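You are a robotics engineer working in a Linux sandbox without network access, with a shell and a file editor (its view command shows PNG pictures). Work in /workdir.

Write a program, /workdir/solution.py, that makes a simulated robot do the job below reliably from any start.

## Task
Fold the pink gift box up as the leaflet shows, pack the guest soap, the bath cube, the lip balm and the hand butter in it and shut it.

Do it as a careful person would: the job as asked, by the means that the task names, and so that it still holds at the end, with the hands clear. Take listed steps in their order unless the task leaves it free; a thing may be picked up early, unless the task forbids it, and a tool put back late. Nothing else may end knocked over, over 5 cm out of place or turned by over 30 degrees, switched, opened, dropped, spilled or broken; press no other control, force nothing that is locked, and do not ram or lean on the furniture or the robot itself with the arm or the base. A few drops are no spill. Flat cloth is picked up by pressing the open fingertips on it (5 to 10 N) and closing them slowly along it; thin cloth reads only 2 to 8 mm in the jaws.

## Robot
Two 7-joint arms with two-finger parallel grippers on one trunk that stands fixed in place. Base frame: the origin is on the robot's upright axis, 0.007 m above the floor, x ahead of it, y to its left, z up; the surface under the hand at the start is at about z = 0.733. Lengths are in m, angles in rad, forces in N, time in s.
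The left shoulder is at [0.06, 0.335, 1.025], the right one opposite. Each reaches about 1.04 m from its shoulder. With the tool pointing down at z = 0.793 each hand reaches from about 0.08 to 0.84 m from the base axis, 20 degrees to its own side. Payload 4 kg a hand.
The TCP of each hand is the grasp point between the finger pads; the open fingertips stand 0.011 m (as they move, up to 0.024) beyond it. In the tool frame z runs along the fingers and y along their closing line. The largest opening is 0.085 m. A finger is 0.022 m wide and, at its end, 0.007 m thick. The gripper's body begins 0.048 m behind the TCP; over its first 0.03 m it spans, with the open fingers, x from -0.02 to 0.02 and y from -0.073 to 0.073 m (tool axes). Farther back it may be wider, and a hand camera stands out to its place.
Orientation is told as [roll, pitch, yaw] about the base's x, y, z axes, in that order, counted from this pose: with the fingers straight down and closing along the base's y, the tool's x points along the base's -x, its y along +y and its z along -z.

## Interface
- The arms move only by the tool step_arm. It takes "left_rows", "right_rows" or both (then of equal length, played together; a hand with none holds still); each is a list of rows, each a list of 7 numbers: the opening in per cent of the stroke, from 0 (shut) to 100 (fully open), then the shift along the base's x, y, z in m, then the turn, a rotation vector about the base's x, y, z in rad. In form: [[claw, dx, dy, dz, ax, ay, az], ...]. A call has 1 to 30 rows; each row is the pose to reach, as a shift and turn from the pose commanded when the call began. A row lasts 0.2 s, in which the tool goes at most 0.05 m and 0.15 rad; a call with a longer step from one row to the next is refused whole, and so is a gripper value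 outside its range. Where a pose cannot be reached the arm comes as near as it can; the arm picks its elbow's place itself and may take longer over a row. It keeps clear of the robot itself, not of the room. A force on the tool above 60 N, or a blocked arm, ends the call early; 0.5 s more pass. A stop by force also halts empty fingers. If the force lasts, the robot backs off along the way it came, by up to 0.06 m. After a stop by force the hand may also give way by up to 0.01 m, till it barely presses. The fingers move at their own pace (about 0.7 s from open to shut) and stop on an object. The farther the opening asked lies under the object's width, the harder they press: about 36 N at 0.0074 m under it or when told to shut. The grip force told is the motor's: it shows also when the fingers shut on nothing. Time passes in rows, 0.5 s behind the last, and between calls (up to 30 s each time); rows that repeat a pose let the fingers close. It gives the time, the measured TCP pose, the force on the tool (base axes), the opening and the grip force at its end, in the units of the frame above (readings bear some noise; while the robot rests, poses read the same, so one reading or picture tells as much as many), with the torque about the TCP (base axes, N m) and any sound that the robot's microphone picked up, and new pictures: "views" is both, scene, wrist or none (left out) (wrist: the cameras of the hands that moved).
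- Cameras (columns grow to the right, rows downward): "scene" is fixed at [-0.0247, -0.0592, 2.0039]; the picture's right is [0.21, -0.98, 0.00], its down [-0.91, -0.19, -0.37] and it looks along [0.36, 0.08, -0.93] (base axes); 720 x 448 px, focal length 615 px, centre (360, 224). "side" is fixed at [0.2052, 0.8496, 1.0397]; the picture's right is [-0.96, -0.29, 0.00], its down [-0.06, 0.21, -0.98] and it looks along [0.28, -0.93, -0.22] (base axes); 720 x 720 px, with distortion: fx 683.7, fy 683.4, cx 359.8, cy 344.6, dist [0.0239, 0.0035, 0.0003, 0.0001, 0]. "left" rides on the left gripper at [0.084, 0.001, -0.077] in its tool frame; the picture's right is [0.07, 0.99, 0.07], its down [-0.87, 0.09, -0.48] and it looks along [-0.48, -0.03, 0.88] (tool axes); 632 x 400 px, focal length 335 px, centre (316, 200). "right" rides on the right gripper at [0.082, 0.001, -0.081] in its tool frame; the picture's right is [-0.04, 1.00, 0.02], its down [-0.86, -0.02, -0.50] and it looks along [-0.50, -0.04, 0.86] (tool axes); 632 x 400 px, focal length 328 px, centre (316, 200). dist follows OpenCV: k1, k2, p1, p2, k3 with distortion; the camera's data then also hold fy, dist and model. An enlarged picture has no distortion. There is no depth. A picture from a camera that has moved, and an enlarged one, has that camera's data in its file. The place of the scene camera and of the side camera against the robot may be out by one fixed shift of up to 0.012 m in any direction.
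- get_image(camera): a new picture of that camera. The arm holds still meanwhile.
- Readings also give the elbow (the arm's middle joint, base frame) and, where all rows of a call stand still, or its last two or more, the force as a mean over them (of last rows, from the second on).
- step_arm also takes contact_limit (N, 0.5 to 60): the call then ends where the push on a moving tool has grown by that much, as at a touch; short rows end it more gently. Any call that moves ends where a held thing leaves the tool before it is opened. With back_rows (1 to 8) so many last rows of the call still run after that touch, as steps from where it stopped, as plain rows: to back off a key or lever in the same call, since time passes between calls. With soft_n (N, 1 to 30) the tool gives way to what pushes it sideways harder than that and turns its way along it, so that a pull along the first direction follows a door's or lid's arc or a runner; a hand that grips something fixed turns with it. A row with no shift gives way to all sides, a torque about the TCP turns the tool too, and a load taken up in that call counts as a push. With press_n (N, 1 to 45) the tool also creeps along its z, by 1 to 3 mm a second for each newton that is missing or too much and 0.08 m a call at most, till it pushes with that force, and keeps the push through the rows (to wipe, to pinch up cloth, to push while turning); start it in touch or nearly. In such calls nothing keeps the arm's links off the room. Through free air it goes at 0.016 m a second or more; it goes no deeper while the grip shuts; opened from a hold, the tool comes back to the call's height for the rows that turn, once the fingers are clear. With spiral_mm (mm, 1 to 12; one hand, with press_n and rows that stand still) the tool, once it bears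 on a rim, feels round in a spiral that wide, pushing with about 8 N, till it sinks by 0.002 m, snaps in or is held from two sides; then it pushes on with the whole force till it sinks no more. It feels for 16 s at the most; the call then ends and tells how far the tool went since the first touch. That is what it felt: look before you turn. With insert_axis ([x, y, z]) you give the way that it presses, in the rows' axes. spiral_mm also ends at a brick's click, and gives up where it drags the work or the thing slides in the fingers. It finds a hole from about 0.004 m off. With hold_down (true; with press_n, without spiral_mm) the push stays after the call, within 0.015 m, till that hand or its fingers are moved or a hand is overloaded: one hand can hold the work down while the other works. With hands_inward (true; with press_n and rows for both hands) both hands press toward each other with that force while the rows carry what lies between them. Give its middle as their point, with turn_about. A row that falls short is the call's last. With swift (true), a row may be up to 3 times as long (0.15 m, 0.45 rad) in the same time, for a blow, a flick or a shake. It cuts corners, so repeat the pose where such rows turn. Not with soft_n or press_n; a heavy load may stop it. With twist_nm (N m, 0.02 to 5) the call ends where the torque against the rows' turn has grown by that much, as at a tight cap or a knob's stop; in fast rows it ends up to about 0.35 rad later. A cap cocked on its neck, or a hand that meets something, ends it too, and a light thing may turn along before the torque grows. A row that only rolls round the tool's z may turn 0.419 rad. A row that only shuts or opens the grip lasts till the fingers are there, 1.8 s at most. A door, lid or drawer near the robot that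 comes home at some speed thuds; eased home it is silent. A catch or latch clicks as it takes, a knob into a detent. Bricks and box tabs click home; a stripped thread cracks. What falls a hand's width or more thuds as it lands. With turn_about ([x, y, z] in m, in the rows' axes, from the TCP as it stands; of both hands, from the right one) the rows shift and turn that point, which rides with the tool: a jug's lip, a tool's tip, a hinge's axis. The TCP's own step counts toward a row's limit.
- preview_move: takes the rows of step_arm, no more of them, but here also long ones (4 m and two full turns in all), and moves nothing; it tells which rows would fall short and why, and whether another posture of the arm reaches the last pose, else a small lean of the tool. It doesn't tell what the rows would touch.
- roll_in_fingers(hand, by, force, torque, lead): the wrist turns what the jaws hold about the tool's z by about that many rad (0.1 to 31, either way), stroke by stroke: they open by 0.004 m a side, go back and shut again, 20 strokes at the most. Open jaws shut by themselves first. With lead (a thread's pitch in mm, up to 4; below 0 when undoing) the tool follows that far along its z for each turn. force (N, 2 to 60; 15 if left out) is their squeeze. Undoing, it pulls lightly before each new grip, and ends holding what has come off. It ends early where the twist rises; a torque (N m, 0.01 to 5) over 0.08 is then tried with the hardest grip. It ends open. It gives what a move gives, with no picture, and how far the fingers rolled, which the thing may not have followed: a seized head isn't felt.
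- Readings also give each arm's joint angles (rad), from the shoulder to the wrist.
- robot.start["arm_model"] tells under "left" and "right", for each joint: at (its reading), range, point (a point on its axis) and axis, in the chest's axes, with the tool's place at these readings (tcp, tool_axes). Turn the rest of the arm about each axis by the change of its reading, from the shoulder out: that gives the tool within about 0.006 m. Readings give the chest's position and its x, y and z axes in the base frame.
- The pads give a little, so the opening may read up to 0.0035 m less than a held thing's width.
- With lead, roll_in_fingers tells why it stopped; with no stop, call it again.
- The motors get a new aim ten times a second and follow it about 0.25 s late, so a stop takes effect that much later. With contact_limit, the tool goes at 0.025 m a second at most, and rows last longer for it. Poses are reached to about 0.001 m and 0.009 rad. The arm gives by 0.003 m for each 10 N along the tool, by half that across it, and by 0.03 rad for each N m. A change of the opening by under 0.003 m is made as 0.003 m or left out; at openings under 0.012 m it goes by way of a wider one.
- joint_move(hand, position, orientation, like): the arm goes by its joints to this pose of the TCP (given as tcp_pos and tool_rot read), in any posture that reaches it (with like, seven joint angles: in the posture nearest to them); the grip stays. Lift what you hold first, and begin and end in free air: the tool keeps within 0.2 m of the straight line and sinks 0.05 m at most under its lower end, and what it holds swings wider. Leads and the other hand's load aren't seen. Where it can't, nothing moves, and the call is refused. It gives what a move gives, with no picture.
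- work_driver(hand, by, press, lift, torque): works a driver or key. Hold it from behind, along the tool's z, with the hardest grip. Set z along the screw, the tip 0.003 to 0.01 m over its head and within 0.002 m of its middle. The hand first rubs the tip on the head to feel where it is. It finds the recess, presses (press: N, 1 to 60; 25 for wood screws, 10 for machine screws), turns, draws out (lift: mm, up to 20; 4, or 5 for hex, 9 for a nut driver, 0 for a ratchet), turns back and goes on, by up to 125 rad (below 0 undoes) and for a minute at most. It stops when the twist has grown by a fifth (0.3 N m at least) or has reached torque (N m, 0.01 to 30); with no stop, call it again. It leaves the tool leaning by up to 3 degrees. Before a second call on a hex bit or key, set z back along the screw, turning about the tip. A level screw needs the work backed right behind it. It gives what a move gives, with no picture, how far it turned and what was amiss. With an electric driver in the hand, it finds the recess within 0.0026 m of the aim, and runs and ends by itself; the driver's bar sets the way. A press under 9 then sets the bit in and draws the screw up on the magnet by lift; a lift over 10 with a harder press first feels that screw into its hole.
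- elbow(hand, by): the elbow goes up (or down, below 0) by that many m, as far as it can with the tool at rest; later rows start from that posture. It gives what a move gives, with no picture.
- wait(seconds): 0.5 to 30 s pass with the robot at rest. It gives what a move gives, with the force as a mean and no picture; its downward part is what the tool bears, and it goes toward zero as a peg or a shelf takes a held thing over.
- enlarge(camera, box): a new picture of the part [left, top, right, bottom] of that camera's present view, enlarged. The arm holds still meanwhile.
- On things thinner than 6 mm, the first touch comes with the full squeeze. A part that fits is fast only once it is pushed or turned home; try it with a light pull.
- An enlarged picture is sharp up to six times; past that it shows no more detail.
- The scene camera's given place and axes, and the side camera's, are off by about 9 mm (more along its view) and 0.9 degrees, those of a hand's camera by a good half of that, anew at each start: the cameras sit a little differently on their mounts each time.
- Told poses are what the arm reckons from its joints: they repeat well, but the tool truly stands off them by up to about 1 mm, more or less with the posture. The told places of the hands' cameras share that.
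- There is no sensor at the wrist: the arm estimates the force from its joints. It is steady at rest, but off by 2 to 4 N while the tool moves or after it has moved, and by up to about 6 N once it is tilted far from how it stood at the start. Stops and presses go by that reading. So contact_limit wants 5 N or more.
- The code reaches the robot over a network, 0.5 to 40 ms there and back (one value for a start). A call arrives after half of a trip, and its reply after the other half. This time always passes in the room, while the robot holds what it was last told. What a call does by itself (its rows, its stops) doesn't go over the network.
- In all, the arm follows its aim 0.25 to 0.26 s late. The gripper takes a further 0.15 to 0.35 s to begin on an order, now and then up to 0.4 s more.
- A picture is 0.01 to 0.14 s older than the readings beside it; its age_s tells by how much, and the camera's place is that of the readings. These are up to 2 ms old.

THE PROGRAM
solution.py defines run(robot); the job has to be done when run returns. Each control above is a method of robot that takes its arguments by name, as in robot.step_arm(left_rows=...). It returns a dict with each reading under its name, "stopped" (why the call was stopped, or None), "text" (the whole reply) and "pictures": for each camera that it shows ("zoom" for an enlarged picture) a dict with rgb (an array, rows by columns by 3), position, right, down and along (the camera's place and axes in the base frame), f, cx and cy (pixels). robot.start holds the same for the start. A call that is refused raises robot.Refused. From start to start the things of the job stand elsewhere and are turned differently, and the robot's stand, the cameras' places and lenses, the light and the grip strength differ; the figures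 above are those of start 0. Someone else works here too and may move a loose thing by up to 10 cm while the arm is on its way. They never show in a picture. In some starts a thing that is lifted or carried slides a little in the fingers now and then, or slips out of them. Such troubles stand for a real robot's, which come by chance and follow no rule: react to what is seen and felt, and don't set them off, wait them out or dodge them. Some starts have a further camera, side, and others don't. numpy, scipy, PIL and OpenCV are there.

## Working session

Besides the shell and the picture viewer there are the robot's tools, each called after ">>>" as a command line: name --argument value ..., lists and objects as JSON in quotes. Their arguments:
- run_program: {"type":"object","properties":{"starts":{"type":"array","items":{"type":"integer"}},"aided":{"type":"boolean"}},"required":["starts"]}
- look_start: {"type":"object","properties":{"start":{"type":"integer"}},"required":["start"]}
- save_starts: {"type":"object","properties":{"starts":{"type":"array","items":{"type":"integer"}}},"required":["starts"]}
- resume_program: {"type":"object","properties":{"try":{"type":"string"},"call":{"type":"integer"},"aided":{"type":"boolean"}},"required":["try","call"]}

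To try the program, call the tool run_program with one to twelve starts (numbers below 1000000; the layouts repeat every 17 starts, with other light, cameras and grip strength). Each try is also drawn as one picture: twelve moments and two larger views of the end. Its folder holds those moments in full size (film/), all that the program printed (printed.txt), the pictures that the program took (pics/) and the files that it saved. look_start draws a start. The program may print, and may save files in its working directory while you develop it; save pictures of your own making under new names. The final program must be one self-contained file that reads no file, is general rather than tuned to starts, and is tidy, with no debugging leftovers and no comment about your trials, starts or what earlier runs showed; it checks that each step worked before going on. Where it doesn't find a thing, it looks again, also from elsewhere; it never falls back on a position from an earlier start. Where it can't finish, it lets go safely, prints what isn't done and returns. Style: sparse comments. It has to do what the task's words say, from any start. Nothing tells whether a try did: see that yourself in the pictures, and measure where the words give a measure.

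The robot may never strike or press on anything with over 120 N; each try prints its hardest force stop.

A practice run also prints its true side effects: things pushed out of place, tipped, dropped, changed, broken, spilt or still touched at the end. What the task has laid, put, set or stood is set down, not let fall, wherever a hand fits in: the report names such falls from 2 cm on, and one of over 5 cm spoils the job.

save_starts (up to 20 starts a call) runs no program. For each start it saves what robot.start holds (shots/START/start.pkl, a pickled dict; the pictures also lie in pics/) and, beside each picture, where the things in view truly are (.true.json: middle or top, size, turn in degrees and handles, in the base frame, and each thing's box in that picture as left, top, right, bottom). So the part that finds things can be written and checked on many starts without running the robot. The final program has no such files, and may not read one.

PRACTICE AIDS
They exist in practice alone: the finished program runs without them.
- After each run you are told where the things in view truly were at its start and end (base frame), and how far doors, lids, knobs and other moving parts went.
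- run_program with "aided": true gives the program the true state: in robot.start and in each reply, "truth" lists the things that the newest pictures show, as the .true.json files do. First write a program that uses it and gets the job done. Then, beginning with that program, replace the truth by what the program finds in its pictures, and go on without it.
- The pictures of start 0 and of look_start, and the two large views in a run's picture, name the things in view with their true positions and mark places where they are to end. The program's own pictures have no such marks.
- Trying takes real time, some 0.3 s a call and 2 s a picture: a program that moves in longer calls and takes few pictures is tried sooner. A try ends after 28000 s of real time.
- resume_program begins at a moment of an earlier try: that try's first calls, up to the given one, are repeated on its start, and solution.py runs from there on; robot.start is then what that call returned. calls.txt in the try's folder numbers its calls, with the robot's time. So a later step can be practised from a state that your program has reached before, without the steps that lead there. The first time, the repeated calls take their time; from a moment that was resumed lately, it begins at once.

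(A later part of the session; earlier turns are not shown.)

```bash
cd /workdir/dev && head -c 29000 c_job.py
```

```text
class Job:
    def __init__(self, robot):
        self.robot = robot
        self.arms = Arms(robot)
        self.trims = {camera: np.zeros(7) for camera in CAMERAS}
        self.box = {'x': 450., 'y': 150., 'z': 740., 'yaw': -90., **dict.fromkeys(PANELS, 0.)}
        self.pincher = None

    @property
    def origin(self):
        return vec(self.box['x'], self.box['y'], self.box['z'])

    def at(self, hand, x, y, z, out=0., back=0., spin=0., gap=0., point=(0, 0, 0), box=None):
        """The aim that puts `point` (from the fingertips, hand upright) at a place in the box frame.

        x and the lean `out` count toward the hand's own side; `spin` turns its camera inward.
        """
        s, box = SIDE[hand], box or self.box
        tip = vec(s * x, y, z) - rot(-back, s * out) @ (vec(*point) * (s, 1, 1))
        frame = rot(z=box['yaw'])
        lean = frame @ vec(s * out, back, 0)
        return np.r_[frame @ tip + (box['x'], box['y'], box['z']), lean[:2], box['yaw'] + 90 - s * spin, gap]

    def shifted(self, hand, x=0., y=0., z=0., gap=None):
        aim = self.arms.aim[hand].copy()
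        aim[:3] += rot(z=self.box['yaw']) @ vec(SIDE[hand] * x, y, z)
        if gap is not None:
            aim[6] = gap
        return aim

    def in_box_frame(self, point):
        return (point - self.origin) @ rot(z=self.box['yaw'])

    def tip(self, hand):
        return self.in_box_frame(self.arms.measured(hand)[:3])

    def go(self, hand, *aims, **options):
        self.both(**{hand: aims}, **options)

    def both(self, **options):
        ways = {h: options.pop(h) for h in SIDE if h in options}
        stop = self.arms.move(ways, **options)
        check(not stop, f'an arm was stopped: {stop}')

    def hover(self, hand, *aims, **options):
        """Goes to a last aim that lies in free air, and makes up for any shortfall on the way."""
        self.go(hand, *aims, hold=1, **options)
        if np.linalg.norm((self.arms.measured(hand) - aims[-1])[:6]) > 1.5:
            self.arms.aim[hand] = self.arms.measured(hand)
            self.go(hand, aims[-1], **options)

    def lookout(self, hand, box=None):
        return self.at(hand, 170, -10, 175, 42, 0, 90, 60, box=box)

    def stand_back(self, hand, *way):
        self.hover(hand, *way, self.lookout(hand))

    def press(self, hand, x, y, force, out=35, back=0, step=10):
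        self.go(hand, self.at(hand, x, y, CARD + 2.5 - .42 * force, out, back), step=step)

    def touch(self, hand, aim):
        """Lowers the hand toward the aim till it meets something; gives the height of its fingertips."""
        stop = self.arms.move({hand: aim}, step=2.5, contact_limit=6)
        check('force' in (stop or ''), 'the table was not felt where the cameras show it')
        return self.arms.measured(hand)[2]

    def let_go(self):
        """Opens what is gripped, and draws both hands out and away from the box."""
        self.pincher = None
        for hand in sorted(SIDE, key=self.arms.grips):
            aim = self.arms.measured(hand)
            if aim[2] < self.box['z'] + 165 or SIDE[hand] * self.tip(hand)[0] < 140:
                if self.arms.grips(hand):
                    aim[6] = min(85, self.arms.gap(hand) + 18)
                    self.arms.move({hand: aim}, hold=3)
                aim[:3] -= 80 * tool_pose(aim)[1][:, 2]
                self.arms.move({hand: [aim, raised(aim, max(0, self.box['z'] + 150 - aim[2]))]}, step=25)
                self.arms.move({hand: self.shifted(hand, x=max(0, 170 - SIDE[hand] * self.tip(hand)[0]))})
                self.arms.move({hand: self.lookout(hand, self.squared())})

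    def attempt(self, step, *arguments, creases=(), tries=3):
        """Does the step; after a failure lets go, looks how the `creases` stand and does it again."""
        for _ in range(tries - 1):
            try:
                return step(*arguments)
            except Failed:
                self.let_go()
                self.look({name: self.box[name] for name in creases})
        return step(*arguments)

    def views(self, *cameras):
        self.arms.wait(.5)
        aims = {h: self.arms.measured(h, np.r_[self.arms.aim[h][:6], self.arms.gap(h)]) for h in SIDE}
        return [View(camera, self.robot.get_image(camera=camera)['pictures'][camera], self.trims[camera],
                     np.vstack([hand_balls(aims[h], h != camera) for h in SIDE])) for camera in cameras]

    def look(self, folded=None):
        """Finds the box anew, with the creases in `folded` near the angles given; tells how far it has moved."""
        folded, before = folded or {}, self.box
        views = self.views(*SIDE)
        box = track_box(views, before, folded)
        if match(views, box) < .7:
            views += self.views('scene')
            guesses = [search_box(views, {**before, **folded}, *scope) for scope in ((16, 0), (144, 40))]
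            found = [box] + [track_box(views, guess, folded) for guess in guesses]
            box = max(found, key=lambda other: likeness(views, other))
        check(match(views, box) > .45, 'the box does not look as it should')
        self.box = box
        return np.hypot(box['x'] - before['x'], box['y'] - before['y']) + 2 * abs(box['yaw'] - before['yaw'])

    def squared(self):
        return {**self.box, 'yaw': np.clip(self.box['yaw'], -102, -82)}

    def park(self, middle):
        """Takes the hands to both sides of this y, where their cameras overlook the table."""
        aims = {h: vec(410, middle - 300 * s, 1000, 0, -45 * s, -90 * s, 85) for h, s in SIDE.items()}
        for hand in sorted(SIDE, key=lambda h: SIDE[h] * (aims[h][1] - self.arms.aim[h][1])):
            if self.arms.reading[hand + '_joint angles'][6] < 0:
                self.arms.unwind(hand, aims[hand])
            else:
                self.go(hand, aims[hand])

    def sight_blank(self):
        """Searches all the table for the flat blank; gives the views if it is found."""
        views = self.views(*CAMERAS)
        trims = {camera: trim.copy() for camera, trim in self.trims.items()}
        box = fit_box(views, search_box(views, {**self.box, 'yaw': -90}, 360, 180),
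                      {'x': 20, 'y': 20, 'z': 6, 'yaw': 5}, reaches=(25, 16, 10, 6, 4, 2), trims=trims)
        if match(views, box) < .65:
            return []
        self.box, self.trims = box, trims
        return views

    def find_blank(self):
        for middle in (170, 20, 270):
            self.park(middle)
            views = self.sight_blank()
            if views:
                self.both(**{h: self.lookout(h, self.squared()) for h in SIDE})
                return views + self.sight_blank()
        raise Failed('the flat box was not found')

    def place_blank(self):
        """Slides the blank to where both arms reach it well and nothing is in their way."""
        room = free_table(self.find_blank(), self.box)
        outline = np.vstack([MARKS.place[MARKS.cut][::2, :2], HAND_ROOM])

        def bother(box):
            space = room(outline @ rot(z=-box['yaw'])[:2, :2] + (box['x'], box['y'])).min()
            ease = min(reach_margin(aim[0], self.at(*aim, box=box)) for aim in HARDEST_AIMS) if space > -20 else -50
            return (3 * max(0, 16 - space) + max(0, 25 - ease) + .1 * max(0, box['y'] - 200)
                    + .4 * abs(box['yaw'] + 92) + max(0, abs(box['yaw'] + 92) - 8) - .3 * min(space, 30))

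        near = [{**self.box, 'x': self.box['x'] + x, 'y': self.box['y'] + y, 'yaw': yaw}
                for x, y, yaw in product(span(-72, 72, 6), span(-72, 72, 12), span(-100, -84, 4))]
        goal = min(near, key=lambda box: bother(box) + .03 * np.hypot(box['x'] - self.box['x'], box['y'] - self.box['y']))
        for _ in range(3):
            self.attempt(self.drag_blank, goal)
            if bother(self.box) < bother(goal) + 12:
                break
        check(abs(self.box['yaw'] - goal['yaw']) < 20, 'the flat box could not be turned square')

    def drag_ways(self, goal):
        ways = {}
        for h, s in SIDE.items():
            way = ways[h] = np.array([self.at(h, 120, 0, CARD, spin=60, box={
                key: self.box[key] + share * (goal[key] - self.box[key])
                for key, share in (('x', min(1, 2 * part)), ('y', min(1, 2 * part)), ('z', 0), ('yaw', part))})
                for part in np.linspace(0, 1.12, 7)])
            way[:, 3:5] = max(product(range(-20, 31, 10), -s * vec(5, 15, 25, 35)), key=lambda lean: min(
                60, *[reach_margin(h, np.r_[aim[:3], lean, aim[5:]]) for aim in way]) - np.hypot(lean[0], lean[1] + s * 15))
            way[:, 2] += [abs(tool_pose(aim)[1][2, :2]) @ (11, 6.5) for aim in way]
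        return ways

    def drag_blank(self, goal):
        """Slides the flat blank with a fingertip of each hand, and so feels the table's height."""
        for _ in range(3):
            self.both(**{h: raised(way[0], 60) for h, way in self.drag_ways(goal).items()})
            before = self.origin
            self.sight_blank()
            if np.linalg.norm(self.origin - before) < 25:
                break
        ways = self.drag_ways(goal)
        self.both(**{h: raised(ways[h][0], 18) for h in SIDE}, step=25)
        felt = {h: self.touch(h, raised(ways[h][0], -22)) - ways[h][0, 2] for h in SIDE}
        check(abs(felt['left'] - felt['right']) < 3, 'the hands felt the table at different heights')
        self.box['z'] += np.mean(list(felt.values()))
        self.both(**{h: raised(ways[h], felt[h] - 9) for h in SIDE}, step=12)
        self.box = {**goal, 'z': self.box['z']}
        self.both(**{h: [raised(ways[h][-1], 50), self.lookout(h)] for h in SIDE})
        views = self.views(*CAMERAS)
        self.box = fit_box(views, search_box(views, self.box, 120, 60), {'x': 20, 'y': 20, 'yaw': 5}, trims=self.trims)

    def trim_cameras(self):
        """Finds how the cameras sit on their mounts, from views of the flat blank with the hands turned three ways."""
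        views = self.views(*CAMERAS)
        for hand in SIDE:
            for y, spin in ((-10, 0), (110, 180)):
                aims = [self.at(hand, 70, y, 140, out, 0, spin, 60) for out in (10, 20, 30, 40)]
                self.arms.move({hand: max(aims, key=lambda aim: min(40, reach_margin(hand, aim)))})
                views += self.views(hand)
            self.stand_back(hand)
        trims = {camera: trim.copy() for camera, trim in self.trims.items()}
        box = fit_box(views, {**self.box, **dict.fromkeys(PANELS, 0.)}, {'x': 20, 'y': 20, 'yaw': 5}, trims=trims)
        check(match(views, box) > .75, 'the views of the flat box do not agree')
        self.box, self.trims = box, trims

    def front_edge(self, angle, bite, above=0.):
        """The right hand's aim with the inner edge of a pad against the blank's front edge."""
        y, z = polar(165.4 - bite, angle)
        return self.at('right', 30, 54 - y, z + above - .3, 0, -7, 90, 30, point=(0, -15, 0))

    def feel_table(self):
        self.go('right', self.front_edge(0, -9, 10), step=25)
        return self.touch('right', self.front_edge(0, -9, -12)) - self.origin[2] - 2.6

    def break_back_crease(self):
        """Lifts the front half by its edge, so that it stays a little off the table."""
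        self.both(left=self.at('left', 0, 84, 40, 35, 8), right=self.front_edge(0, -9, 50))
        check(self.look() < 12, 'the box was moved')
        table = self.feel_table()
        self.go('left', self.at('left', 0, 84, 12, 35, 8), step=20)
        self.press('left', 0, 84, 22, back=8)
        self.go('right', self.front_edge(0, -8, table), self.front_edge(0, 10, table), step=5)
        self.go('right', *[self.front_edge(a, 10, table) for a in (1, 3, *span(6, 46, 5))], step=15)
        self.arms.wait(2.5)
        self.go('right', *[self.front_edge(a, b) for a, b in ((38, 10), (30, 9), (24, 6), (22, -14))], step=15)
        self.hover('right', self.at('right', 30, -125, 70, self.off_trunk(), -15, 180))
        self.look({'floor': 16})
        check(self.box['floor'] > 9, 'its front half did not come off the table')

    def off_trunk(self):
        """How far the right hand leans out before the box, so that its arm clears the robot's trunk."""
        return np.interp(self.box['y'], (170, 330), (0, 25))

    def behind_wall(self, end, angle, radius, x, out, lean):
        """The right hand's aim with its fingertips on the outside of the front (end -1) or back (1) wall."""
        y, z = vec(54, 1.5) + polar(radius, angle) + polar(finger_standoff(end, angle + lean), angle - 90)
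        return self.at('right', x, end * y, z, out, end * lean, 90 if end > 0 else 180)

    def overfold_wall(self, end, x, out, lean, goal):
        """Presses a wall that lies at 128 degrees on to `goal` and lets its crease set."""
        angle = 128.
        for _ in range(20):
            force = np.linalg.norm(self.arms.force('right'))
            y, z = polar(np.clip(min(.9 * (goal - angle), .6 * (30 - force)), 0, 12), angle + 88)
            self.go('right', self.shifted('right', y=end * y, z=z), step=6)
            y, z = self.tip('right')[1:] * (end, 1) - (54, 1.5)
            radius = np.hypot(y, z)
            angle = np.degrees(np.arctan2(z, y) + np.arcsin(finger_standoff(end, goal + lean) / radius))
            if angle > goal - 1:
                break
        self.go('right', self.behind_wall(end, goal + 5, radius, x, out, lean))
        self.arms.wait(7)

    def lift_front_wall(self):
        """Presses the floor down again while the front wall rests on a fingertip, and lifts that on."""
        def under(angle, bite):
            y, z = polar(57.4 - bite, angle)
            return self.at('right', 30, -54 - y, z, self.off_trunk(), -22, 180, point=(0, 11, 12))

        self.go('right', under(26, -22), under(25, 8), step=15)
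        self.go('left', self.at('left', 0, 84, 45, 35), self.at('left', 30, 15, 40, 35), step=25)
        self.press('left', 30, 15, 28, step=6)
        self.go('right', *[under(a, np.interp(a, (25, 50), (10, 6))) for a in span(25, 60, 8)], step=8)
        self.box['floor'] = 0.
        self.look({'front wall': 54, 'back wall': 15})
        check(self.box['front wall'] > 35, 'the front wall slid off the finger')

    def raise_front_wall(self):
        self.break_back_crease()
        self.lift_front_wall()
        out = self.off_trunk()
        arc = [self.behind_wall(-1, a, 46, 30, out, 22) for a in span(65, 128, 10)]
        self.go('right', *arc, step=10)
        self.overfold_wall(-1, 30, out, 22, 147)
        self.go('right', *arc[:2:-1], self.at('right', 30, -88, 52, out, -18, 180), step=10)
        self.stand_back('right', self.shifted('right', z=60))
        self.pin_left_side()
        self.look({'front wall': 86, 'left front ear': -10, 'right front ear': -10})
        check(self.box['front wall'] > 70, 'the front wall does not stay up')

    def pin_left_side(self):
        self.go('left', self.shifted('left', z=30), self.at('left', 138, 0, 20, 42))
        self.press('left', 138, 0, 32, 42)

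    def raise_back_wall(self):
        def flap(angle, x=52):
            return self.behind_wall(1, angle, 184, x, 55, 0)

        if self.tip('left')[2] > 20:
            self.pin_left_side()
        self.go('right', flap(32, 105), flap(8, 105))
        rise = [flap(a) for a in span(8, 130, 7)]
        slide = [self.behind_wall(1, a, r, 0, 26, 18) for a, r in ((130, 184), (127, 100), (126, 45))]
        self.go('right', *rise, step=24)
        self.go('right', *slide, step=20)
        self.overfold_wall(1, 0, 26, 18, 151)
        self.go('right', *slide[::-1], step=15)
        self.go('right', *rise[:7:-1], step=24)
        self.stand_back('right', self.shifted('right', x=120))
        self.stand_back('left', self.shifted('left', z=80))
        self.look({'back wall': 88, 'left back ear': -14, 'right back ear': -14})
        check(self.box['back wall'] > 75, 'the back wall does not stay up')

    def pinch_front_wall(self, hand, z=22):
        """Has this hand hold the box by its front wall, in place of the other."""
        if self.pincher == hand:
            return
        self.let_front_wall_go()
        y = -54 - 35 / np.tan(np.radians(self.box['front wall']))
        self.hover(hand, self.at(hand, 75, y, 85, 28, 0, 90, 30))
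        check(self.look() < 10, 'the box was moved')
        self.go(hand, self.at(hand, 40, y, z, 28, 0, 90, 30), step=20)
        self.go(hand, self.at(hand, 40, -54, z, 28, 0, 90, 0), hold=4)
        self.go(hand, self.shifted(hand, z=-2))
        check(self.arms.grips(hand), 'the front wall is not between the fingers')
        self.pincher, self.box['front wall'] = hand, 90.
        self.look()

    def let_front_wall_go(self):
        hand, self.pincher = self.pincher, None
        if hand:
            self.go(hand, self.shifted(hand, z=3, gap=30), hold=3)
            self.stand_back(hand, self.at(hand, 70, -54, 85, 28, 0, 90, 30), self.at(hand, 130, -54, 130, 35, 0, 90, 30))
            self.look()

    def fold_front_ear(self, hand):
        arc = [self.at(hand, *(vec(87.5, -54) + polar(40, a)), 22, 8, np.interp(a, (-65, 30), (10, 0)))
               for a in span(-65, 140, 15)]
        self.go(hand, self.at(hand, 130, -80, 100, 8, 10), raised(arc[0], 50))
        self.go(hand, *arc, step=15)
        self.arms.wait(6)
        self.go(hand, *arc[:7:-1], step=15)
        self.go(hand, self.shifted(hand, x=15, z=60))

    def fold_back_ear(self, hand):
        push = [self.at(hand, *(vec(87.5, 55) + polar(42, -a)), np.interp(a, (0, 50), (18, 22)), 52, 5,
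                        point=(-6.5, -11, 0)) for a in span(-45, 50, 15)]
        self.go(hand, self.at(hand, 175, 30, 50, 48), self.at(hand, 165, 105, 25, 52, 5), push[0])
        self.go(hand, *push, self.at(hand, 110, 21, 17, 48, -8), step=15)
        arc = [self.at(hand, *(vec(87.5, 54) + polar(38, -a)), 16, out, -14)
               for a, out in ((70, 40), (90, 25), (110, 15), (130, 10), (143, 10))]
        self.go(hand, *arc, step=12)
        self.arms.wait(6)
        self.go(hand, *arc[::-1], self.at(hand, 120, 15, 16, 40, -14), step=15)
        self.stand_back(hand, self.at(hand, 190, 0, 60, 40))

    def fold_ears(self, hand):
        ears = {hand + ' front ear': self.fold_front_ear, hand + ' back ear': self.fold_back_ear}
        self.pinch_front_wall(OTHER[hand])
        for ear, fold in ears.items():
            if self.box[ear] < 70:
                fold(hand)
        self.stand_back(hand)
        self.look({'back wall': 80, **dict.fromkeys(ears, 92)})
        check(min(self.box[ear] for ear in ears) > 70, f'the {hand} ears do not stay folded')

    def right_back_wall(self, hand):
        """Stands the back wall upright again with the tuck flap between the open fingers."""
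        def fork(y, x=52):
            return self.at(hand, x, y, 184, 55, 0, 90, 80)

        self.pinch_front_wall(OTHER[hand])
        now = self.on_lid(0, 0, 22)[0]
        self.go(hand, fork(now, 150), fork(now, 100))
        self.go(hand, fork(now), fork(-12), step=20)
        self.arms.wait(3)
        self.go(hand, fork(20), step=8)
        self.go(hand, fork(80), fork(90), fork(94), fork(97), step=25)
        self.stand_back(hand, fork(75), fork(75, 150))
        self.look({'back wall': 88})
        check(80 < self.box['back wall'] < 100, 'the back wall does not stand upright')

    def finger(self, hand, place, out, gap):
        """The aim that puts the back of the inner finger at this x and z."""
        return self.at(hand, place[0], -6, place[1], out, 0, 0, gap, point=(-gap / 2 - 8, 0, 0))

    def sweep(self, hand, start, end, gap):
        return [self.finger(hand, WALL_FOOT + polar(101, a), 42, gap) for a in span(start, end, 8)]

    def lift_side(self, hand):
        """Gets a finger under the side panel; while that lies flat, the other hand tips the box up."""
        holder = OTHER[hand]
        if self.box[hand + ' outer wall'] < 25:
            self.pinch_front_wall(holder)
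            grip = self.arms.aim[holder].copy()
            self.both(**{hand: [self.finger(hand, (235, 50), 42, 0), self.finger(hand, (230, 13), 42, 0)],
                         holder: self.at(holder, 40, -54, 33, 33, 0, 90)})
            self.go(hand, self.finger(hand, (196, 13), 42, 0), step=15)
            self.go(holder, grip)
        else:
            self.go(hand, self.finger(hand, (225, 130), 35, 0), self.finger(hand, (220, 30), 42, 0))
        self.go(hand, *self.sweep(hand, 10, 45, 0), step=15)
        self.box.update({hand + ' wall top': 6., hand + ' inner wall': 6.})
        self.look({hand + ' outer wall': 42})
        check(self.box[hand + ' outer wall'] > 25, f'the finger did not get under the {hand} side')

    def crease_side(self, hand):
        self.lift_side(hand)
        self.go(hand, *self.sweep(hand, 45, 93, 0), *self.sweep(hand, 85, 30, 0), step=15)
        self.stand_back(hand, self.finger(hand, (220, 70), 35, 0), self.finger(hand, (220, 130), 35, 0))
        self.box.update({hand + ' wall top': 1., hand + ' inner wall': 1.})
        self.look({hand + ' outer wall': 38})

    def jaws(self, hand, z, gap, out):
        """The aim with the outer pad against the side wall."""
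        return self.at(hand, 93, -6, z + 37, out, gap=gap, point=(gap / 2, 0, 37))

    def roll_side(self, hand):
        """Rolls the side over the ears and draws its inner wall up to the slots."""
        self.lift_side(hand)
        self.go(hand, *self.sweep(hand, 45, 88, 32), step=15)
        over = ((105, 41, 36), (120, 39, 30), (140, 37, 24), (160, 34, 16), (184, 32, 10))
        self.go(hand, *[self.finger(hand, vec(87, 59.4) + polar(r, a), out, 34) for a, r, out in over], step=10)
        self.arms.wait(6)
        self.go(hand, self.finger(hand, (54, 40), 3, 34), self.finger(hand, (54, 26), 0, 34),
                self.jaws(hand, 14, 37, -8), step=7)
        self.arms.clicks = 0
        for gap, out in ((30, -6.5), (24, -4.5), (18, -2), (13, 0)):
            self.go(hand, self.jaws(hand, 15, gap, out), hold=2)
        self.seat_tabs(hand)
        self.box.update({f'{hand} {name}': 90. for name in (*SIDE_CREASES, 'front ear', 'back ear')})
        check(self.arms.clicks >= 2, f'the {hand} tabs did not click into their slots')

    def seat_tabs(self, hand):
        for gap, out in ((9, 0), (5, -2), (0, -3)):
            self.go(hand, self.jaws(hand, 14, gap, out), hold=5)
            self.go(hand, self.jaws(hand, 7, gap, out), step=3)
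            if self.arms.clicks >= 2:
                break
        self.go(hand, self.at(hand, 87, -6, 12, gap=30), hold=3)
        self.go(hand, self.at(hand, 87, -6, 75, gap=30))
        self.go(hand, self.at(hand, 87, -6, 73, 15, point=(5, 0, 0)), hold=2)
        self.go(hand, self.at(hand, 87, -6, 52, 15, point=(5, 0, 0)), step=5)

    def hold_box(self, hand):
        """Lays the fingers on top of a finished side, clear of the lid's way."""
        self.go(hand, self.at(hand, 120, -15, 110, 70, 0, 90), self.at(hand, 87.5, -15, 80, 80, 0, 90), hold=1)
        self.go(hand, self.at(hand, 87.5, -15, 59.5, 80, 0, 90), step=4)
        self.look()

    def lock_right_side(self):
        self.pinch_front_wall('left')
        self.roll_side('right')

    def lock_left_side(self):
        self.let_front_wall_go()
        if self.tip('right')[2] > 80:
            self.pinch_front_wall('right')
        self.roll_side('left')

    def fold(self):
        self.place_blank()
        self.attempt(self.trim_cameras)
        self.attempt(self.raise_front_wall, creases=('floor', 'front wall', 'back wall'))
        self.attempt(self.raise_back_wall, creases=('back wall',))
        for hand in ('right', 'left'):
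            self.attempt(self.fold_ears, hand, creases=('back wall', hand + ' front ear', hand + ' back ear'))
        self.attempt(self.right_back_wall, 'left', creases=('back wall',))
        self.attempt(self.crease_side, 'left', creases=('left outer wall',))
        self.attempt(self.lock_right_side, creases=['right ' + name for name in SIDE_CREASES])
        self.attempt(self.lock_left_side, creases=['left ' + name for name in SIDE_CREASES])
        self.let_front_wall_go()
        self.both(**{h: [self.shifted(h, z=50), self.lookout(h)] for h in SIDE})
        self.look({hand + ' outer wall': 90 for hand in SIDE})
        check(min(self.box[hand + ' outer wall'] for hand in SIDE) > 80, 'a side has sprung open')

    def overlook(self, place):
        """Takes the right hand's camera straight over this place on the table."""
        leans = [(lean, yaw) for lean in (29, 20, 10) for yaw in (-90, -60, -120)]
        aims = [np.r_[vec(*place, self.box['z'] + 230) - rot(z=yaw) @ rot(y=-lean) @ vec(-84, 0, 91),
                      polar(-lean, yaw), yaw, 85] for lean, yaw in leans]
        aim = max(aims, key=lambda other: min(25, reach_margin('right', other)))
        now = self.arms.aim['right']
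        self.arms.move({'right': [raised(now, max(0, aim[2] - 50 - now[2])), aim]})

    def loose(self, name, view):
        """Where the view shows this gift outside the box, the likeliest place first."""
        return [spot for spot in spot_gifts(view, name, self.box['z'])
                if (spot.is_round == GIFTS[name].is_round or spot.off_hue < 9) and not self.inside(spot)
                and 180 < spot.place[0] < 760 and np.linalg.norm(spot.place - self.origin[:2]) < 620]

    def inside(self, spot):
        return (abs(self.in_box_frame(vec(*spot.place, 0))[:2]) < (82, 52)).all()

    def find_gift(self, name):
        """Looks down on the gift, first where the tray stands and then elsewhere; gives its footprint and the view."""
        for x, y in ((350, 0), (230, -30), (330, 120), (470, 0)):
            place = self.at('right', x, y, 0)[:2]
            for _ in range(3):
                self.overlook(place)
                view, = self.views('right')
                spots = self.loose(name, view)
                if spots and np.linalg.norm(spots[0].place - view.eye[:2]) < 50:
                    return spots[0], view
                spots = spots or self.loose(name, *self.views('scene'))
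                if not spots or self.in_box_frame(vec(*spots[0].place, 0))[0] < 100:
                    break
                place = spots[0].place
        raise Failed(f'the {name} was not found')

    def grips_for(self, name, spot, view):
        """The aims at which the gift can be gripped, those with most room for the fingers and the arm first."""
        others = [other for kind in GIFTS for other in spot_gifts(view, kind, self.box['z'])
                  if np.linalg.norm(other.place - spot.place) > 20]
        period = 15 if GIFTS[name].is_round else 90 if spot.length < 1.25 * spot.width else 180

        def ease(aim):
            fingers = [spot.place + polar(s * (aim[6] / 2 + 4), aim[5] + 90) for s in (-1, 1)]
            room = [np.linalg.norm(finger - other.place) - other.length / 2 - 10 for finger in fingers for other in others]
            return min([12, *room]) + min(25, reach_margin('right', aim)) - .03 * abs(aim[5] + 80)

        aims = [np.r_[spot.place, self.box['z'] + 12.5, polar(-14, yaw), yaw, min(85, spot.length + 17)]
                for yaw in np.arange((spot.yaw + 200) % period - 200, 30, period)]
        return sorted(aims, key=ease, reverse=True)

    def pick(self, name):
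        last, knocks = np.inf, 0
        for _ in range(6):
            spot, view = self.find_gift(name)
            grips = self.grips_for(name, spot, view)
            grip = grips[knocks * max(1, len(grips) // 3) % len(grips)]
            self.hover('right', raised(grip, 120), raised(grip, 45))
            places = [last] + [other.place for other in spot_gifts(*self.views('right'), name, self.box['z'])]
            last = spot.place
            if min(np.linalg.norm(place - spot.place) for place in places) > 6:
                continue
            self.go('right', raised(grip, 22), step=25)
            self.arms.move({'right': grip}, step=5, contact_limit=8)
            if self.arms.measured('right')[2] < grip[2] + 3:
                for squeeze in (3, 6, 9):
                    self.go('right', self.shifted('right', gap=spot.length - squeeze), hold=4)
                    if self.arms.reading['right_gripper_force'] > 14:
                        return
            knocks += 1
            self.go('right', self.shifted('right', z=3, gap=grip[6]), hold=3)
        raise Failed(f'the {name} could not be gripped')

    def put(self, name):
        """Carries the gripped gift low over the side wall and sets it down at its place in the box."""
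        x, y = GIFTS[name].place
        width, gap = self.arms.gap('right'), self.arms.aim['right'][6]

        def over_place(z):
            return self.at('right', x, y, CARD + 8 + .09 * width + z, -10 * np.sign(x), -14, 0, gap)

        self.hover('right', self.shifted('right', z=40), self.at('right', 150, -10, 86, 0, -14, 0, gap), over_place(72),
                   step=35, carrying=True)
        
```

```bash
cd /workdir/dev && tail -c +29001 c_job.py; echo ------; cat d_dev.py; echo -----; cat ds.py pe.py
```

```text
self.go('right', over_place(14), step=15, carrying=True)
        check(self.arms.grips('right'), f'the {name} slipped out of the fingers')
        self.arms.move({'right': over_place(0)}, step=4, contact_limit=8)
        self.go('right', self.shifted('right', gap=width + 7), hold=3)
        self.go('right', self.shifted('right', x=-4 * np.sign(x), y=-3, z=22), step=10)

    def packed(self, name):
        """Looks into the box, from two sides if need be, whether the gift lies in it."""
        for x, y in ((0, 0), (GIFTS[name].place[0], 15)):
            self.go('right', self.at('right', x, y, 110, 0, -14, 0, 60))
            found = any(self.inside(spot) for view in self.views(*SIDE) for spot in spot_gifts(view, name, self.box['z']))
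            if found:
                break
        self.stand_back('right', self.at('right', 120, -30, 150, 20, -14, 0, 60))
        self.look()
        return found

    def pack(self, name):
        for _ in range(4):
            try:
                self.pick(name)
                self.put(name)
            except Failed:
                self.set_down()
                self.let_go()
                self.look()
                self.go('right', self.at('right', 120, -30, 150, 20, -14, 0, 60))
            if self.packed(name):
                return
        raise Failed(f'the {name} did not get into the box')

    def set_down(self):
        """Lowers a gift that is still gripped till it rests on something."""
        if self.arms.grips('right') and self.arms.gap('right') > 12:
            self.arms.move({'right': self.shifted('right', z=8 - self.tip('right')[2])}, step=5, contact_limit=8)

    def on_lid(self, lid, flap, along, off=0.):
        """y and z of the place `along` the tuck flap from its crease and `off` its middle, outward."""
        turn = self.box['back wall'] + lid
        hinge = vec(54, 1.5) + polar(58, self.box['back wall'])
        return hinge + polar(104.3, turn) + polar(along, turn + flap) + polar(off, turn + flap - 90)

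    def fold_tuck_flap(self, goal=125):
        def grip(flap, gap, x=58):
            return self.at('right', x, *self.on_lid(2, flap, 36), 90, 0, 358 - self.box['back wall'] - flap, gap)

        self.pinch_front_wall('left', 38)
        now = self.box['tuck flap']
        self.hover('right', self.at('right', 170, 20, 200, 55, 0, 230, 40), grip(now, 40, 150))
        self.go('right', grip(now, 40), step=25)
        self.go('right', grip(now, 6), hold=4)
        self.go('right', *[grip(a, 6) for a in span(now, goal, 8)])
        self.arms.wait(6)
        self.go('right', *[grip(a, 6) for a in span(goal, 68, 8)])
        self.go('right', grip(68, 20), hold=2)
        self.stand_back('right', grip(68, 20, 160))
        self.look({'tuck flap': 67})
        check(self.box['tuck flap'] > 45, 'the tuck flap does not stay folded')

    def fold_wing(self, hand, gap=12):
        def fork(angle):
            x, y = vec(79.5, 57) + polar(41, -angle)
            back = np.interp(angle, (30, 60, 90), (13, 6.5, 0))
            return self.at(hand, x, y, 110, 60, 0, 90, 56, point=(-11, -28 - back, 0))

        self.pinch_front_wall(OTHER[hand], 38)
        self.go(hand, self.at(hand, 160, 110, 130, 60, 0, 90, 56), fork(-20))
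        self.go(hand, *[fork(a) for a in span(-20, 135, 12)], step=15)
        self.go(hand, self.at(hand, 50, 59, 110, 60, 0, 90, gap, point=(-11, gap / 2, 0)), hold=3, step=5)
        self.arms.wait(6)
        self.go(hand, fork(135), hold=2)
        self.go(hand, fork(110), fork(85), self.at(hand, 150, 40, 130, 60, 0, 90, 56), step=15)
        self.stand_back(hand)
        self.look({hand + ' lid wing': 94})
        check(self.box[hand + ' lid wing'] > 82, f'the {hand} wing of the lid does not stay folded')

    def lower_lid(self):
        def behind(lid):
            off = finger_standoff(1, self.box['back wall'] + lid + 8)
            return self.at('right', 10, *self.on_lid(lid, 0, -20, off), 28, 8, 90, point=(11, 0, 0))

        self.go('right', self.at('right', 130, 100, 180, 35, 5, 90), behind(-12))
        self.go('right', *[behind(a) for a in (*span(-12, 54, 10), *span(46, 14, 8))], step=15)
        self.stand_back('right', self.shifted('right', z=40))
        self.look({'lid': 21})

    def on_corner(self, lid, flap, above=0.):
        """The right hand's aim with one fingertip on the lid and the other on the tuck flap."""
        front, rear = self.on_lid(lid, flap, 27, 1.5), self.on_lid(lid, 0, -22, 1.5)
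        y, z = rear - front
        middle = (front + rear) / 2 + polar(above, 65 + lid)
        out = np.interp(lid, (31, 56), (30, 12))
        return self.at('right', -10, *middle, out, -np.degrees(np.arctan2(z, y)), 90, np.hypot(y, z), point=(8, 0, 0))

    def tuck_lid_in(self, flap=113):
        lids = np.maximum((31, 45, 56), min(self.box['lid'] + 2, 60))
        self.hover('right', self.on_corner(lids[0], 45, 35) + vec(0, -60, 15, 0, 0, 0, 0), self.on_corner(lids[0], 45, 30))
        self.go('right', *map(self.on_corner, lids, (65, 90, flap)), step=5)
        self.go('right', *[self.on_corner(a, flap) for a in span(lids[-1], 71, 3)])
        self.go('right', self.on_corner(75, 80), self.on_corner(80, 30), step=3)
        self.go('right', self.on_corner(84, 0), self.on_corner(94, 0), step=3)
        self.arms.wait(8)
        self.go('right', self.on_corner(84, 0), step=2)
        self.stand_back('right', self.shifted('right', z=70))

    def close_lid(self):
        self.let_front_wall_go()
        self.hold_box('left')
        if self.box['lid'] < 15:
            self.lower_lid()
        self.tuck_lid_in()
        self.stand_back('left', self.shifted('left', x=5, z=30))
        self.box['tuck flap'] = 88.
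        self.look({'lid': 90})
        check(self.box['lid'] > 80, 'the lid does not stay shut')

    def shut(self):
        self.attempt(self.fold_tuck_flap, creases=('lid', 'tuck flap'))
        for hand in ('right', 'left'):
            self.attempt(self.fold_wing, hand, creases=('lid', hand + ' lid wing'))
        self.attempt(self.close_lid, creases=('lid', 'tuck flap'))

    def run(self):
        steps = [('folding the box', self.fold), *[(f'packing the {name}', partial(self.pack, name)) for name in GIFTS],
                 ('shutting the box', self.shut)]
        for i, (_, step) in enumerate(steps):
            try:
                step()
            except Failed as trouble:
                with suppress(Failed):
                    self.set_down()
                    self.let_go()
                print(f'Not done: {", ".join(what for what, _ in steps[i:])} ({trouble}).')
                return
        print('The box is folded, packed and shut.')
------

import sys,json,pickle,time
def fm(v): return '['+' '.join('%.0f'%x for x in v)+']'
def short(n): return ''.join('G' if w=='wing' else w[0] for w in n.split())
def caller():
    f=sys._getframe(2)
    while f.f_code.co_name in ('go','both','press','stand_back','hover','move','wait','views','look','log','<genexpr>'): f=f.f_back
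    return f
class Dev(Job):
    def __init__(s,robot):
        Job.__init__(s,robot); s.T={}; s.shown={}; s.note(robot.start); s.sim=type(robot).__name__=='Sim'; s.nd=0
        st=globals().get('STATE')
        if st:
            s.box=st['box']; s.shown=st['shown']; s.pincher=st['pincher']; s.arms.aim={h:vec(*a) for h,a in st['aim'].items()}; s.trims={h:vec(*a) for h,a in st['trims'].items()}
            s.T={**st['T'],**s.T}
        mv,wt=s.arms.move,s.arms.wait
        def move(ways,*a,**k): r=mv(ways,*a,**k); s.log(ways,r); return r
        def wait(t): wt(t); s.log({})
        s.arms.move,s.arms.wait=move,wait
        def init(e,text): Exception.__init__(e,text); o=(s.arms.reading['t'],'FAILED',[f.name for f in __import__('traceback').extract_stack()[-5:-1] if f.name not in ('check','go','both')],text[:110]); s.say(*o); s.sim or print(*o)
        Failed.__init__=init
    def note(s,r):
        for t in r.get('truth') or []: s.T[t['name'].replace('pink gift box ','')]=t
    def off(s):
        b=s.T['pink gift box']; return np.r_[s.in_box_frame(vec(*b['centre'])*1000)-(0,0,1.5),b['yaw']-s.box['yaw'],b['tilt']]
    def log(s,hs,stop=None):
        r=s.arms.reading; s.note(r); B=rot(z=s.box['yaw']).T; o=[]; f=caller()
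        for h in hs:
            w=np.reshape(hs[h],(-1,7))[-1]; m=s.arms.measured(h); e=B@(m-w)[:3]; F=B@s.arms.force(h); ea=(m-w)[3:6]
            if abs(e).max()>3.2 or abs(F).max()>6.5: o.append(f'{h[0].upper()}e{fm(e)}F{fm(F)}')
            if abs(ea).max()>2.5: o.append(f'{h[0].upper()}rot{fm(ea)}')
            if abs(s.arms.gap(h)-w[6])>4.7: o.append(f'{h[0].upper()}gap{s.arms.gap(h):.1f}')
            if not stop and (w!=s.arms.aim[h]).any(): o.append('SYNC')
        if 'pink gift box' in s.T and abs(s.off()).max()>2.5: o.append('box'+fm(s.off()))
        for n,t in s.T.items():
            if 'now' in t and abs(t['now']-s.shown.get(n,0))>1.4: s.shown[n]=t['now']; o.append('%s=%.0f'%(short(n),t['now']))
        if s.sim:
            o.append('| '+' '.join('%s:%.0f'%kv for kv in s.robot.cont.items() if kv[1]>.15)); s.robot.cont={}
            if s.robot.film: s.robot.snap('%s %d'%(r['t'],f.f_lineno),**s.robot.view)
        o+=[l[:110] for l in r['text'].split('\n') if l and not l.startswith(('t:','left_','right_','chest','left joints allow','right joints allow'))]
        if s.arms.clicks!=getattr(s,'cl',0): s.cl=s.arms.clicks; o.append('clicks=%d'%s.cl)
        if o: s.say(r['t'],f.f_code.co_name[-9:],*o)
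        s.state(f)
    def state(s,f):
        r=s.arms.reading
        if not s.sim: open('states.txt','a').write(json.dumps(dict(t=r['t'],fn=f.f_code.co_name,q={h:r[h+'_joint angles'] for h in SIDE},el={h:r[h+'_elbow'] for h in SIDE},box=s.box,pincher=s.pincher,trims={h:list(a) for h,a in s.trims.items()},shown=s.shown,aim={h:list(a) for h,a in s.arms.aim.items()},T={n:{k:v for k,v in t.items() if k in ('centre','yaw','tilt','now','size','foot_top_z')} for n,t in s.T.items()}),default=float)+'\n')
    def say(s,*o): print(*o,file=None if s.sim else open('log.txt','a'))
    def views(s,*cams):
        V=s.V=Job.views(s,*cams); s.nd+=1
        P={v.camera:dict(v.picture,rgb=cv2.imencode('.png',np.asarray(v.picture['rgb'],np.uint8))[1]) for v in V}
        pickle.dump(dict(fn=caller().f_code.co_name,P=P,r={k:v for k,v in s.arms.reading.items() if k not in ('pictures','arm_model','truth')},a=getattr(s,'folded',None),T=dict(s.T),box=dict(s.box),trims=s.trims,aim=dict(s.arms.aim)),open('d%03d.pkl'%s.nd,'wb'))
        return V
    def look(s,folded=None):
        if s.sim:
            b=s.T['pink gift box']
            if b['tilt']<3: s.box.update(x=b['centre'][0]*1000,y=b['centre'][1]*1000,yaw=b['yaw'])
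            s.box.update({n:s.T[n]['now'] for n in PANELS if n in s.T}); s.box['floor']=b['tilt']*('floor' in (folded or {})); return 0
        s.folded=folded or {}; m=Job.look(s,folded); s.folded=None; f=caller(); s.state(f)
        s.say(s.arms.reading['t'],'LOOK d%d'%s.nd,f.f_code.co_name[-9:],'moved %.0f match %.2f'%(m,match(s.V,s.box)),*['%s~%.0f'%(short(n),s.box[n]) for n in PANELS if n in (folded or {}) or n in s.T and abs(s.T[n]['now']-s.box[n])>5],*(['err',s.off().round(1).tolist()] if 'pink gift box' in s.T and abs(s.off()).max()>1.6 else []))
        return m
    def drag_blank(s,goal):
        p=lambda b:fm([b[k] for k in ('x','y','z','yaw')]); a=p(s.box); Job.drag_blank(s,goal); s.say('DRAG',a,'goal',p(goal),'now',p(s.box))
    def grips_for(s,name,spot,view):
        g=Job.grips_for(s,name,spot,view); s.say('GIFT d%d'%s.nd,name,fm(spot.place),'%.0fx%.0f'%(spot.length,spot.width),'yaw %.0f reach %.0f'%(g[0][5],reach_margin('right',g[0])),*([fm(vec(*s.T[name]['centre'][:2])*1000-spot.place),s.T[name]['size']] if name in s.T else [])); return g
    def packed(s,name):
        r=Job.packed(s,name); s.say('PACKED',name,r,*([fm(s.in_box_frame(vec(*s.T[name]['centre'])*1000))] if name in s.T else [])); return r
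-----
import pickle,glob,numpy as np,cv2
def dload(f):
    d=pickle.load(open(f,'rb'))
    for p in d['P'].values(): p['rgb']=cv2.imdecode(p['rgb'],1)
    return d
def sheet(ims,cols,path='/tmp/m.png',w=None):
    w=w or min(720,1896//cols); ims=[cv2.resize(i,(w,i.shape[0]*w//i.shape[1]),interpolation=cv2.INTER_AREA) for i in ims]; h=max(i.shape[0] for i in ims)
    ims=[np.pad(i,((0,h-i.shape[0]),(0,0),(0,0))) for i in ims]; ims+=[ims[0]*0]*(-len(ims)%cols)
    cv2.imwrite(path,np.vstack([np.hstack(ims[i:i+cols]) for i in range(0,len(ims),cols)])[...,::-1])
def label(im,t): im=np.ascontiguousarray(im).copy(); cv2.putText(im,str(t),(4,18),0,.6,(255,255,0),2); return im
import sys,time,glob,numpy as np
np.set_printoptions(suppress=True,linewidth=200,legacy='1.25')
from ds import *
exec(open('a_base.py').read()+open('b_eyes.py').read())
def short(n): return ''.join('G' if w=='wing' else w[0] for w in n.split())
def views_of(d,trims,cams=None):
    class R: start=d['r']
    A=Arms(R); aims={h:A.measured(h,vec(0,0,0,0,0,0,A.gap(h))) for h in SIDE}
    return [View(c,p,trims[c],np.vstack([hand_balls(aims[h],h!=c) for h in SIDE])) for c,p in d['P'].items() if cams is None or c in cams]
def truth(d):
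    T=d['T']; b=T['pink gift box']; box={n:T[n]['now'] if n in T else 0. for n in PANELS}
    box.update(x=b['centre'][0]*1000,y=b['centre'][1]*1000,z=d['origin'][2]+.5,yaw=b['yaw'])
    if d['fn']=='break_back_crease':
        box['floor']=box['back wall']; box['back wall']=0; o=rot(z=b['yaw'])@vec(0,-54*(1-np.cos(np.radians(box['floor']))),0); box['x']+=o[0]; box['y']+=o[1]
    return box
def draw(v,box,z=1):
    im=cv2.resize(np.asarray(v.picture['rgb']),None,fx=z,fy=z,interpolation=cv2.INTER_CUBIC); e=v.edges(panel_frames(box)); m=v.misses(e,1.)
    for p,n,k in zip(e.pixels,e.normal,m):
        cv2.circle(im,tuple(np.int32(((p+.5)*z-.5)*16).tolist()),24,(0,255,0) if np.isfinite(k) else (255,0,0),-1,cv2.LINE_AA,4)
    return im
def calib(run,pr=True):
    trims={c:np.zeros(7) for c in ('left','right','scene')}
    ds=[dload(f'../runs/{run}/d%03d.pkl'%i) for i in range(3,8)]
    V=sum([views_of(d,trims) for d in ds],[]); t=truth(ds[0]); b=dict(t,x=t['x']+3,y=t['y']-2,yaw=t['yaw']+1)
    t0=time.time(); b=fit_box(V,b,dict(x=20,y=20,z=.3,yaw=5),reaches=(20,12,8,5,3,2,2),trims=trims)
    if pr: print(run,{k:round(b[k]-t[k],2) for k in ('x','y','z','yaw')},[agreement([v],b) for v in V],round(time.time()-t0,1)); [print(c,t.round(2)) for c,t in trims.items()]
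    return b,trims,V
if __name__=='__main__':
    for s in (11,17,6,9,20,5): b,trims,V=calib(f'039_start{s}')
    sheet([draw(v,b) for v in V],3)
```

```bash
cd /workdir/runs && ls | tail -8; for s in 20 6 11 1; do echo == $s; tail -12 040_start$s/log.txt; ls 040_start$s/*.pkl | wc -l; done
```

```text
039_start20
039_start5
039_start6
039_start9
040_start1
040_start11
040_start20
040_start6
== 20
532.8 LOOK d86 pack moved 1 match 0.90
546.5 LOOK d89 packed moved 1 match 0.94
PACKED guest soap False [377 32 15]
589.1 FAILED ['run', 'pack', 'pick', 'find_gift'] the guest soap was not found
590.1 LOOK d113 pack moved 1 match 0.89
603.5 LOOK d116 packed moved 1 match 0.93
PACKED guest soap False [377 32 15]
638.8 FAILED ['run', 'pack', 'pick', 'find_gift'] the guest soap was not found
639.8 LOOK d136 pack moved 1 match 0.90
654.1 LOOK d139 packed moved 1 match 0.94
PACKED guest soap False [377 32 15]
654.1 FAILED ['<module>', 'run', 'run', 'pack'] the guest soap did not get into the box
139
== 6
513.3 LOOK d78 pack moved 0 match 0.89
527.5 LOOK d81 packed moved 0 match 0.94
PACKED guest soap False [312 69 15]
562.9 FAILED ['run', 'pack', 'pick', 'find_gift'] the guest soap was not found
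563.9 LOOK d102 pack moved 1 match 0.91
578.8 LOOK d105 packed moved 1 match 0.94
PACKED guest soap False [312 70 15]
617.0 FAILED ['run', 'pack', 'pick', 'find_gift'] the guest soap was not found
618.1 LOOK d126 pack moved 1 match 0.91
631.6 LOOK d129 packed moved 1 match 0.94
PACKED guest soap False [312 70 15]
631.6 FAILED ['<module>', 'run', 'run', 'pack'] the guest soap did not get into the box
129
== 11
476.1 LOOK d58 pack moved 1 match 0.90
489.9 LOOK d61 packed moved 1 match 0.92
PACKED guest soap False [275 26 14]
510.2 FAILED ['run', 'pack', 'pick', 'find_gift'] the guest soap was not found
511.2 LOOK d72 pack moved 1 match 0.88
523.6 LOOK d75 packed moved 1 match 0.93
PACKED guest soap False [275 26 14]
546.1 FAILED ['run', 'pack', 'pick', 'find_gift'] the guest soap was not found
547.1 LOOK d86 pack moved 1 match 0.89
560.3 LOOK d89 packed moved 1 match 0.93
PACKED guest soap False [275 26 14]
560.3 FAILED ['<module>', 'run', 'run', 'pack'] the guest soap did not get into the box
89
== 1
491.8 LOOK d82 pack moved 0 match 0.91
504.7 LOOK d85 packed moved 1 match 0.95
PACKED guest soap False [336 7 15]
548.3 FAILED ['run', 'pack', 'pick', 'find_gift'] the guest soap was not found
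549.4 LOOK d109 pack moved 1 match 0.91
562.3 LOOK d112 packed moved 1 match 0.94
PACKED guest soap False [336 7 15]
602.7 FAILED ['run', 'pack', 'pick', 'find_gift'] the guest soap was not found
603.7 LOOK d136 pack moved 1 match 0.91
616.7 LOOK d139 packed moved 1 match 0.94
PACKED guest soap False [336 8 15]
616.7 FAILED ['<module>', 'run', 'run', 'pack'] the guest soap did not get into the box
139
```

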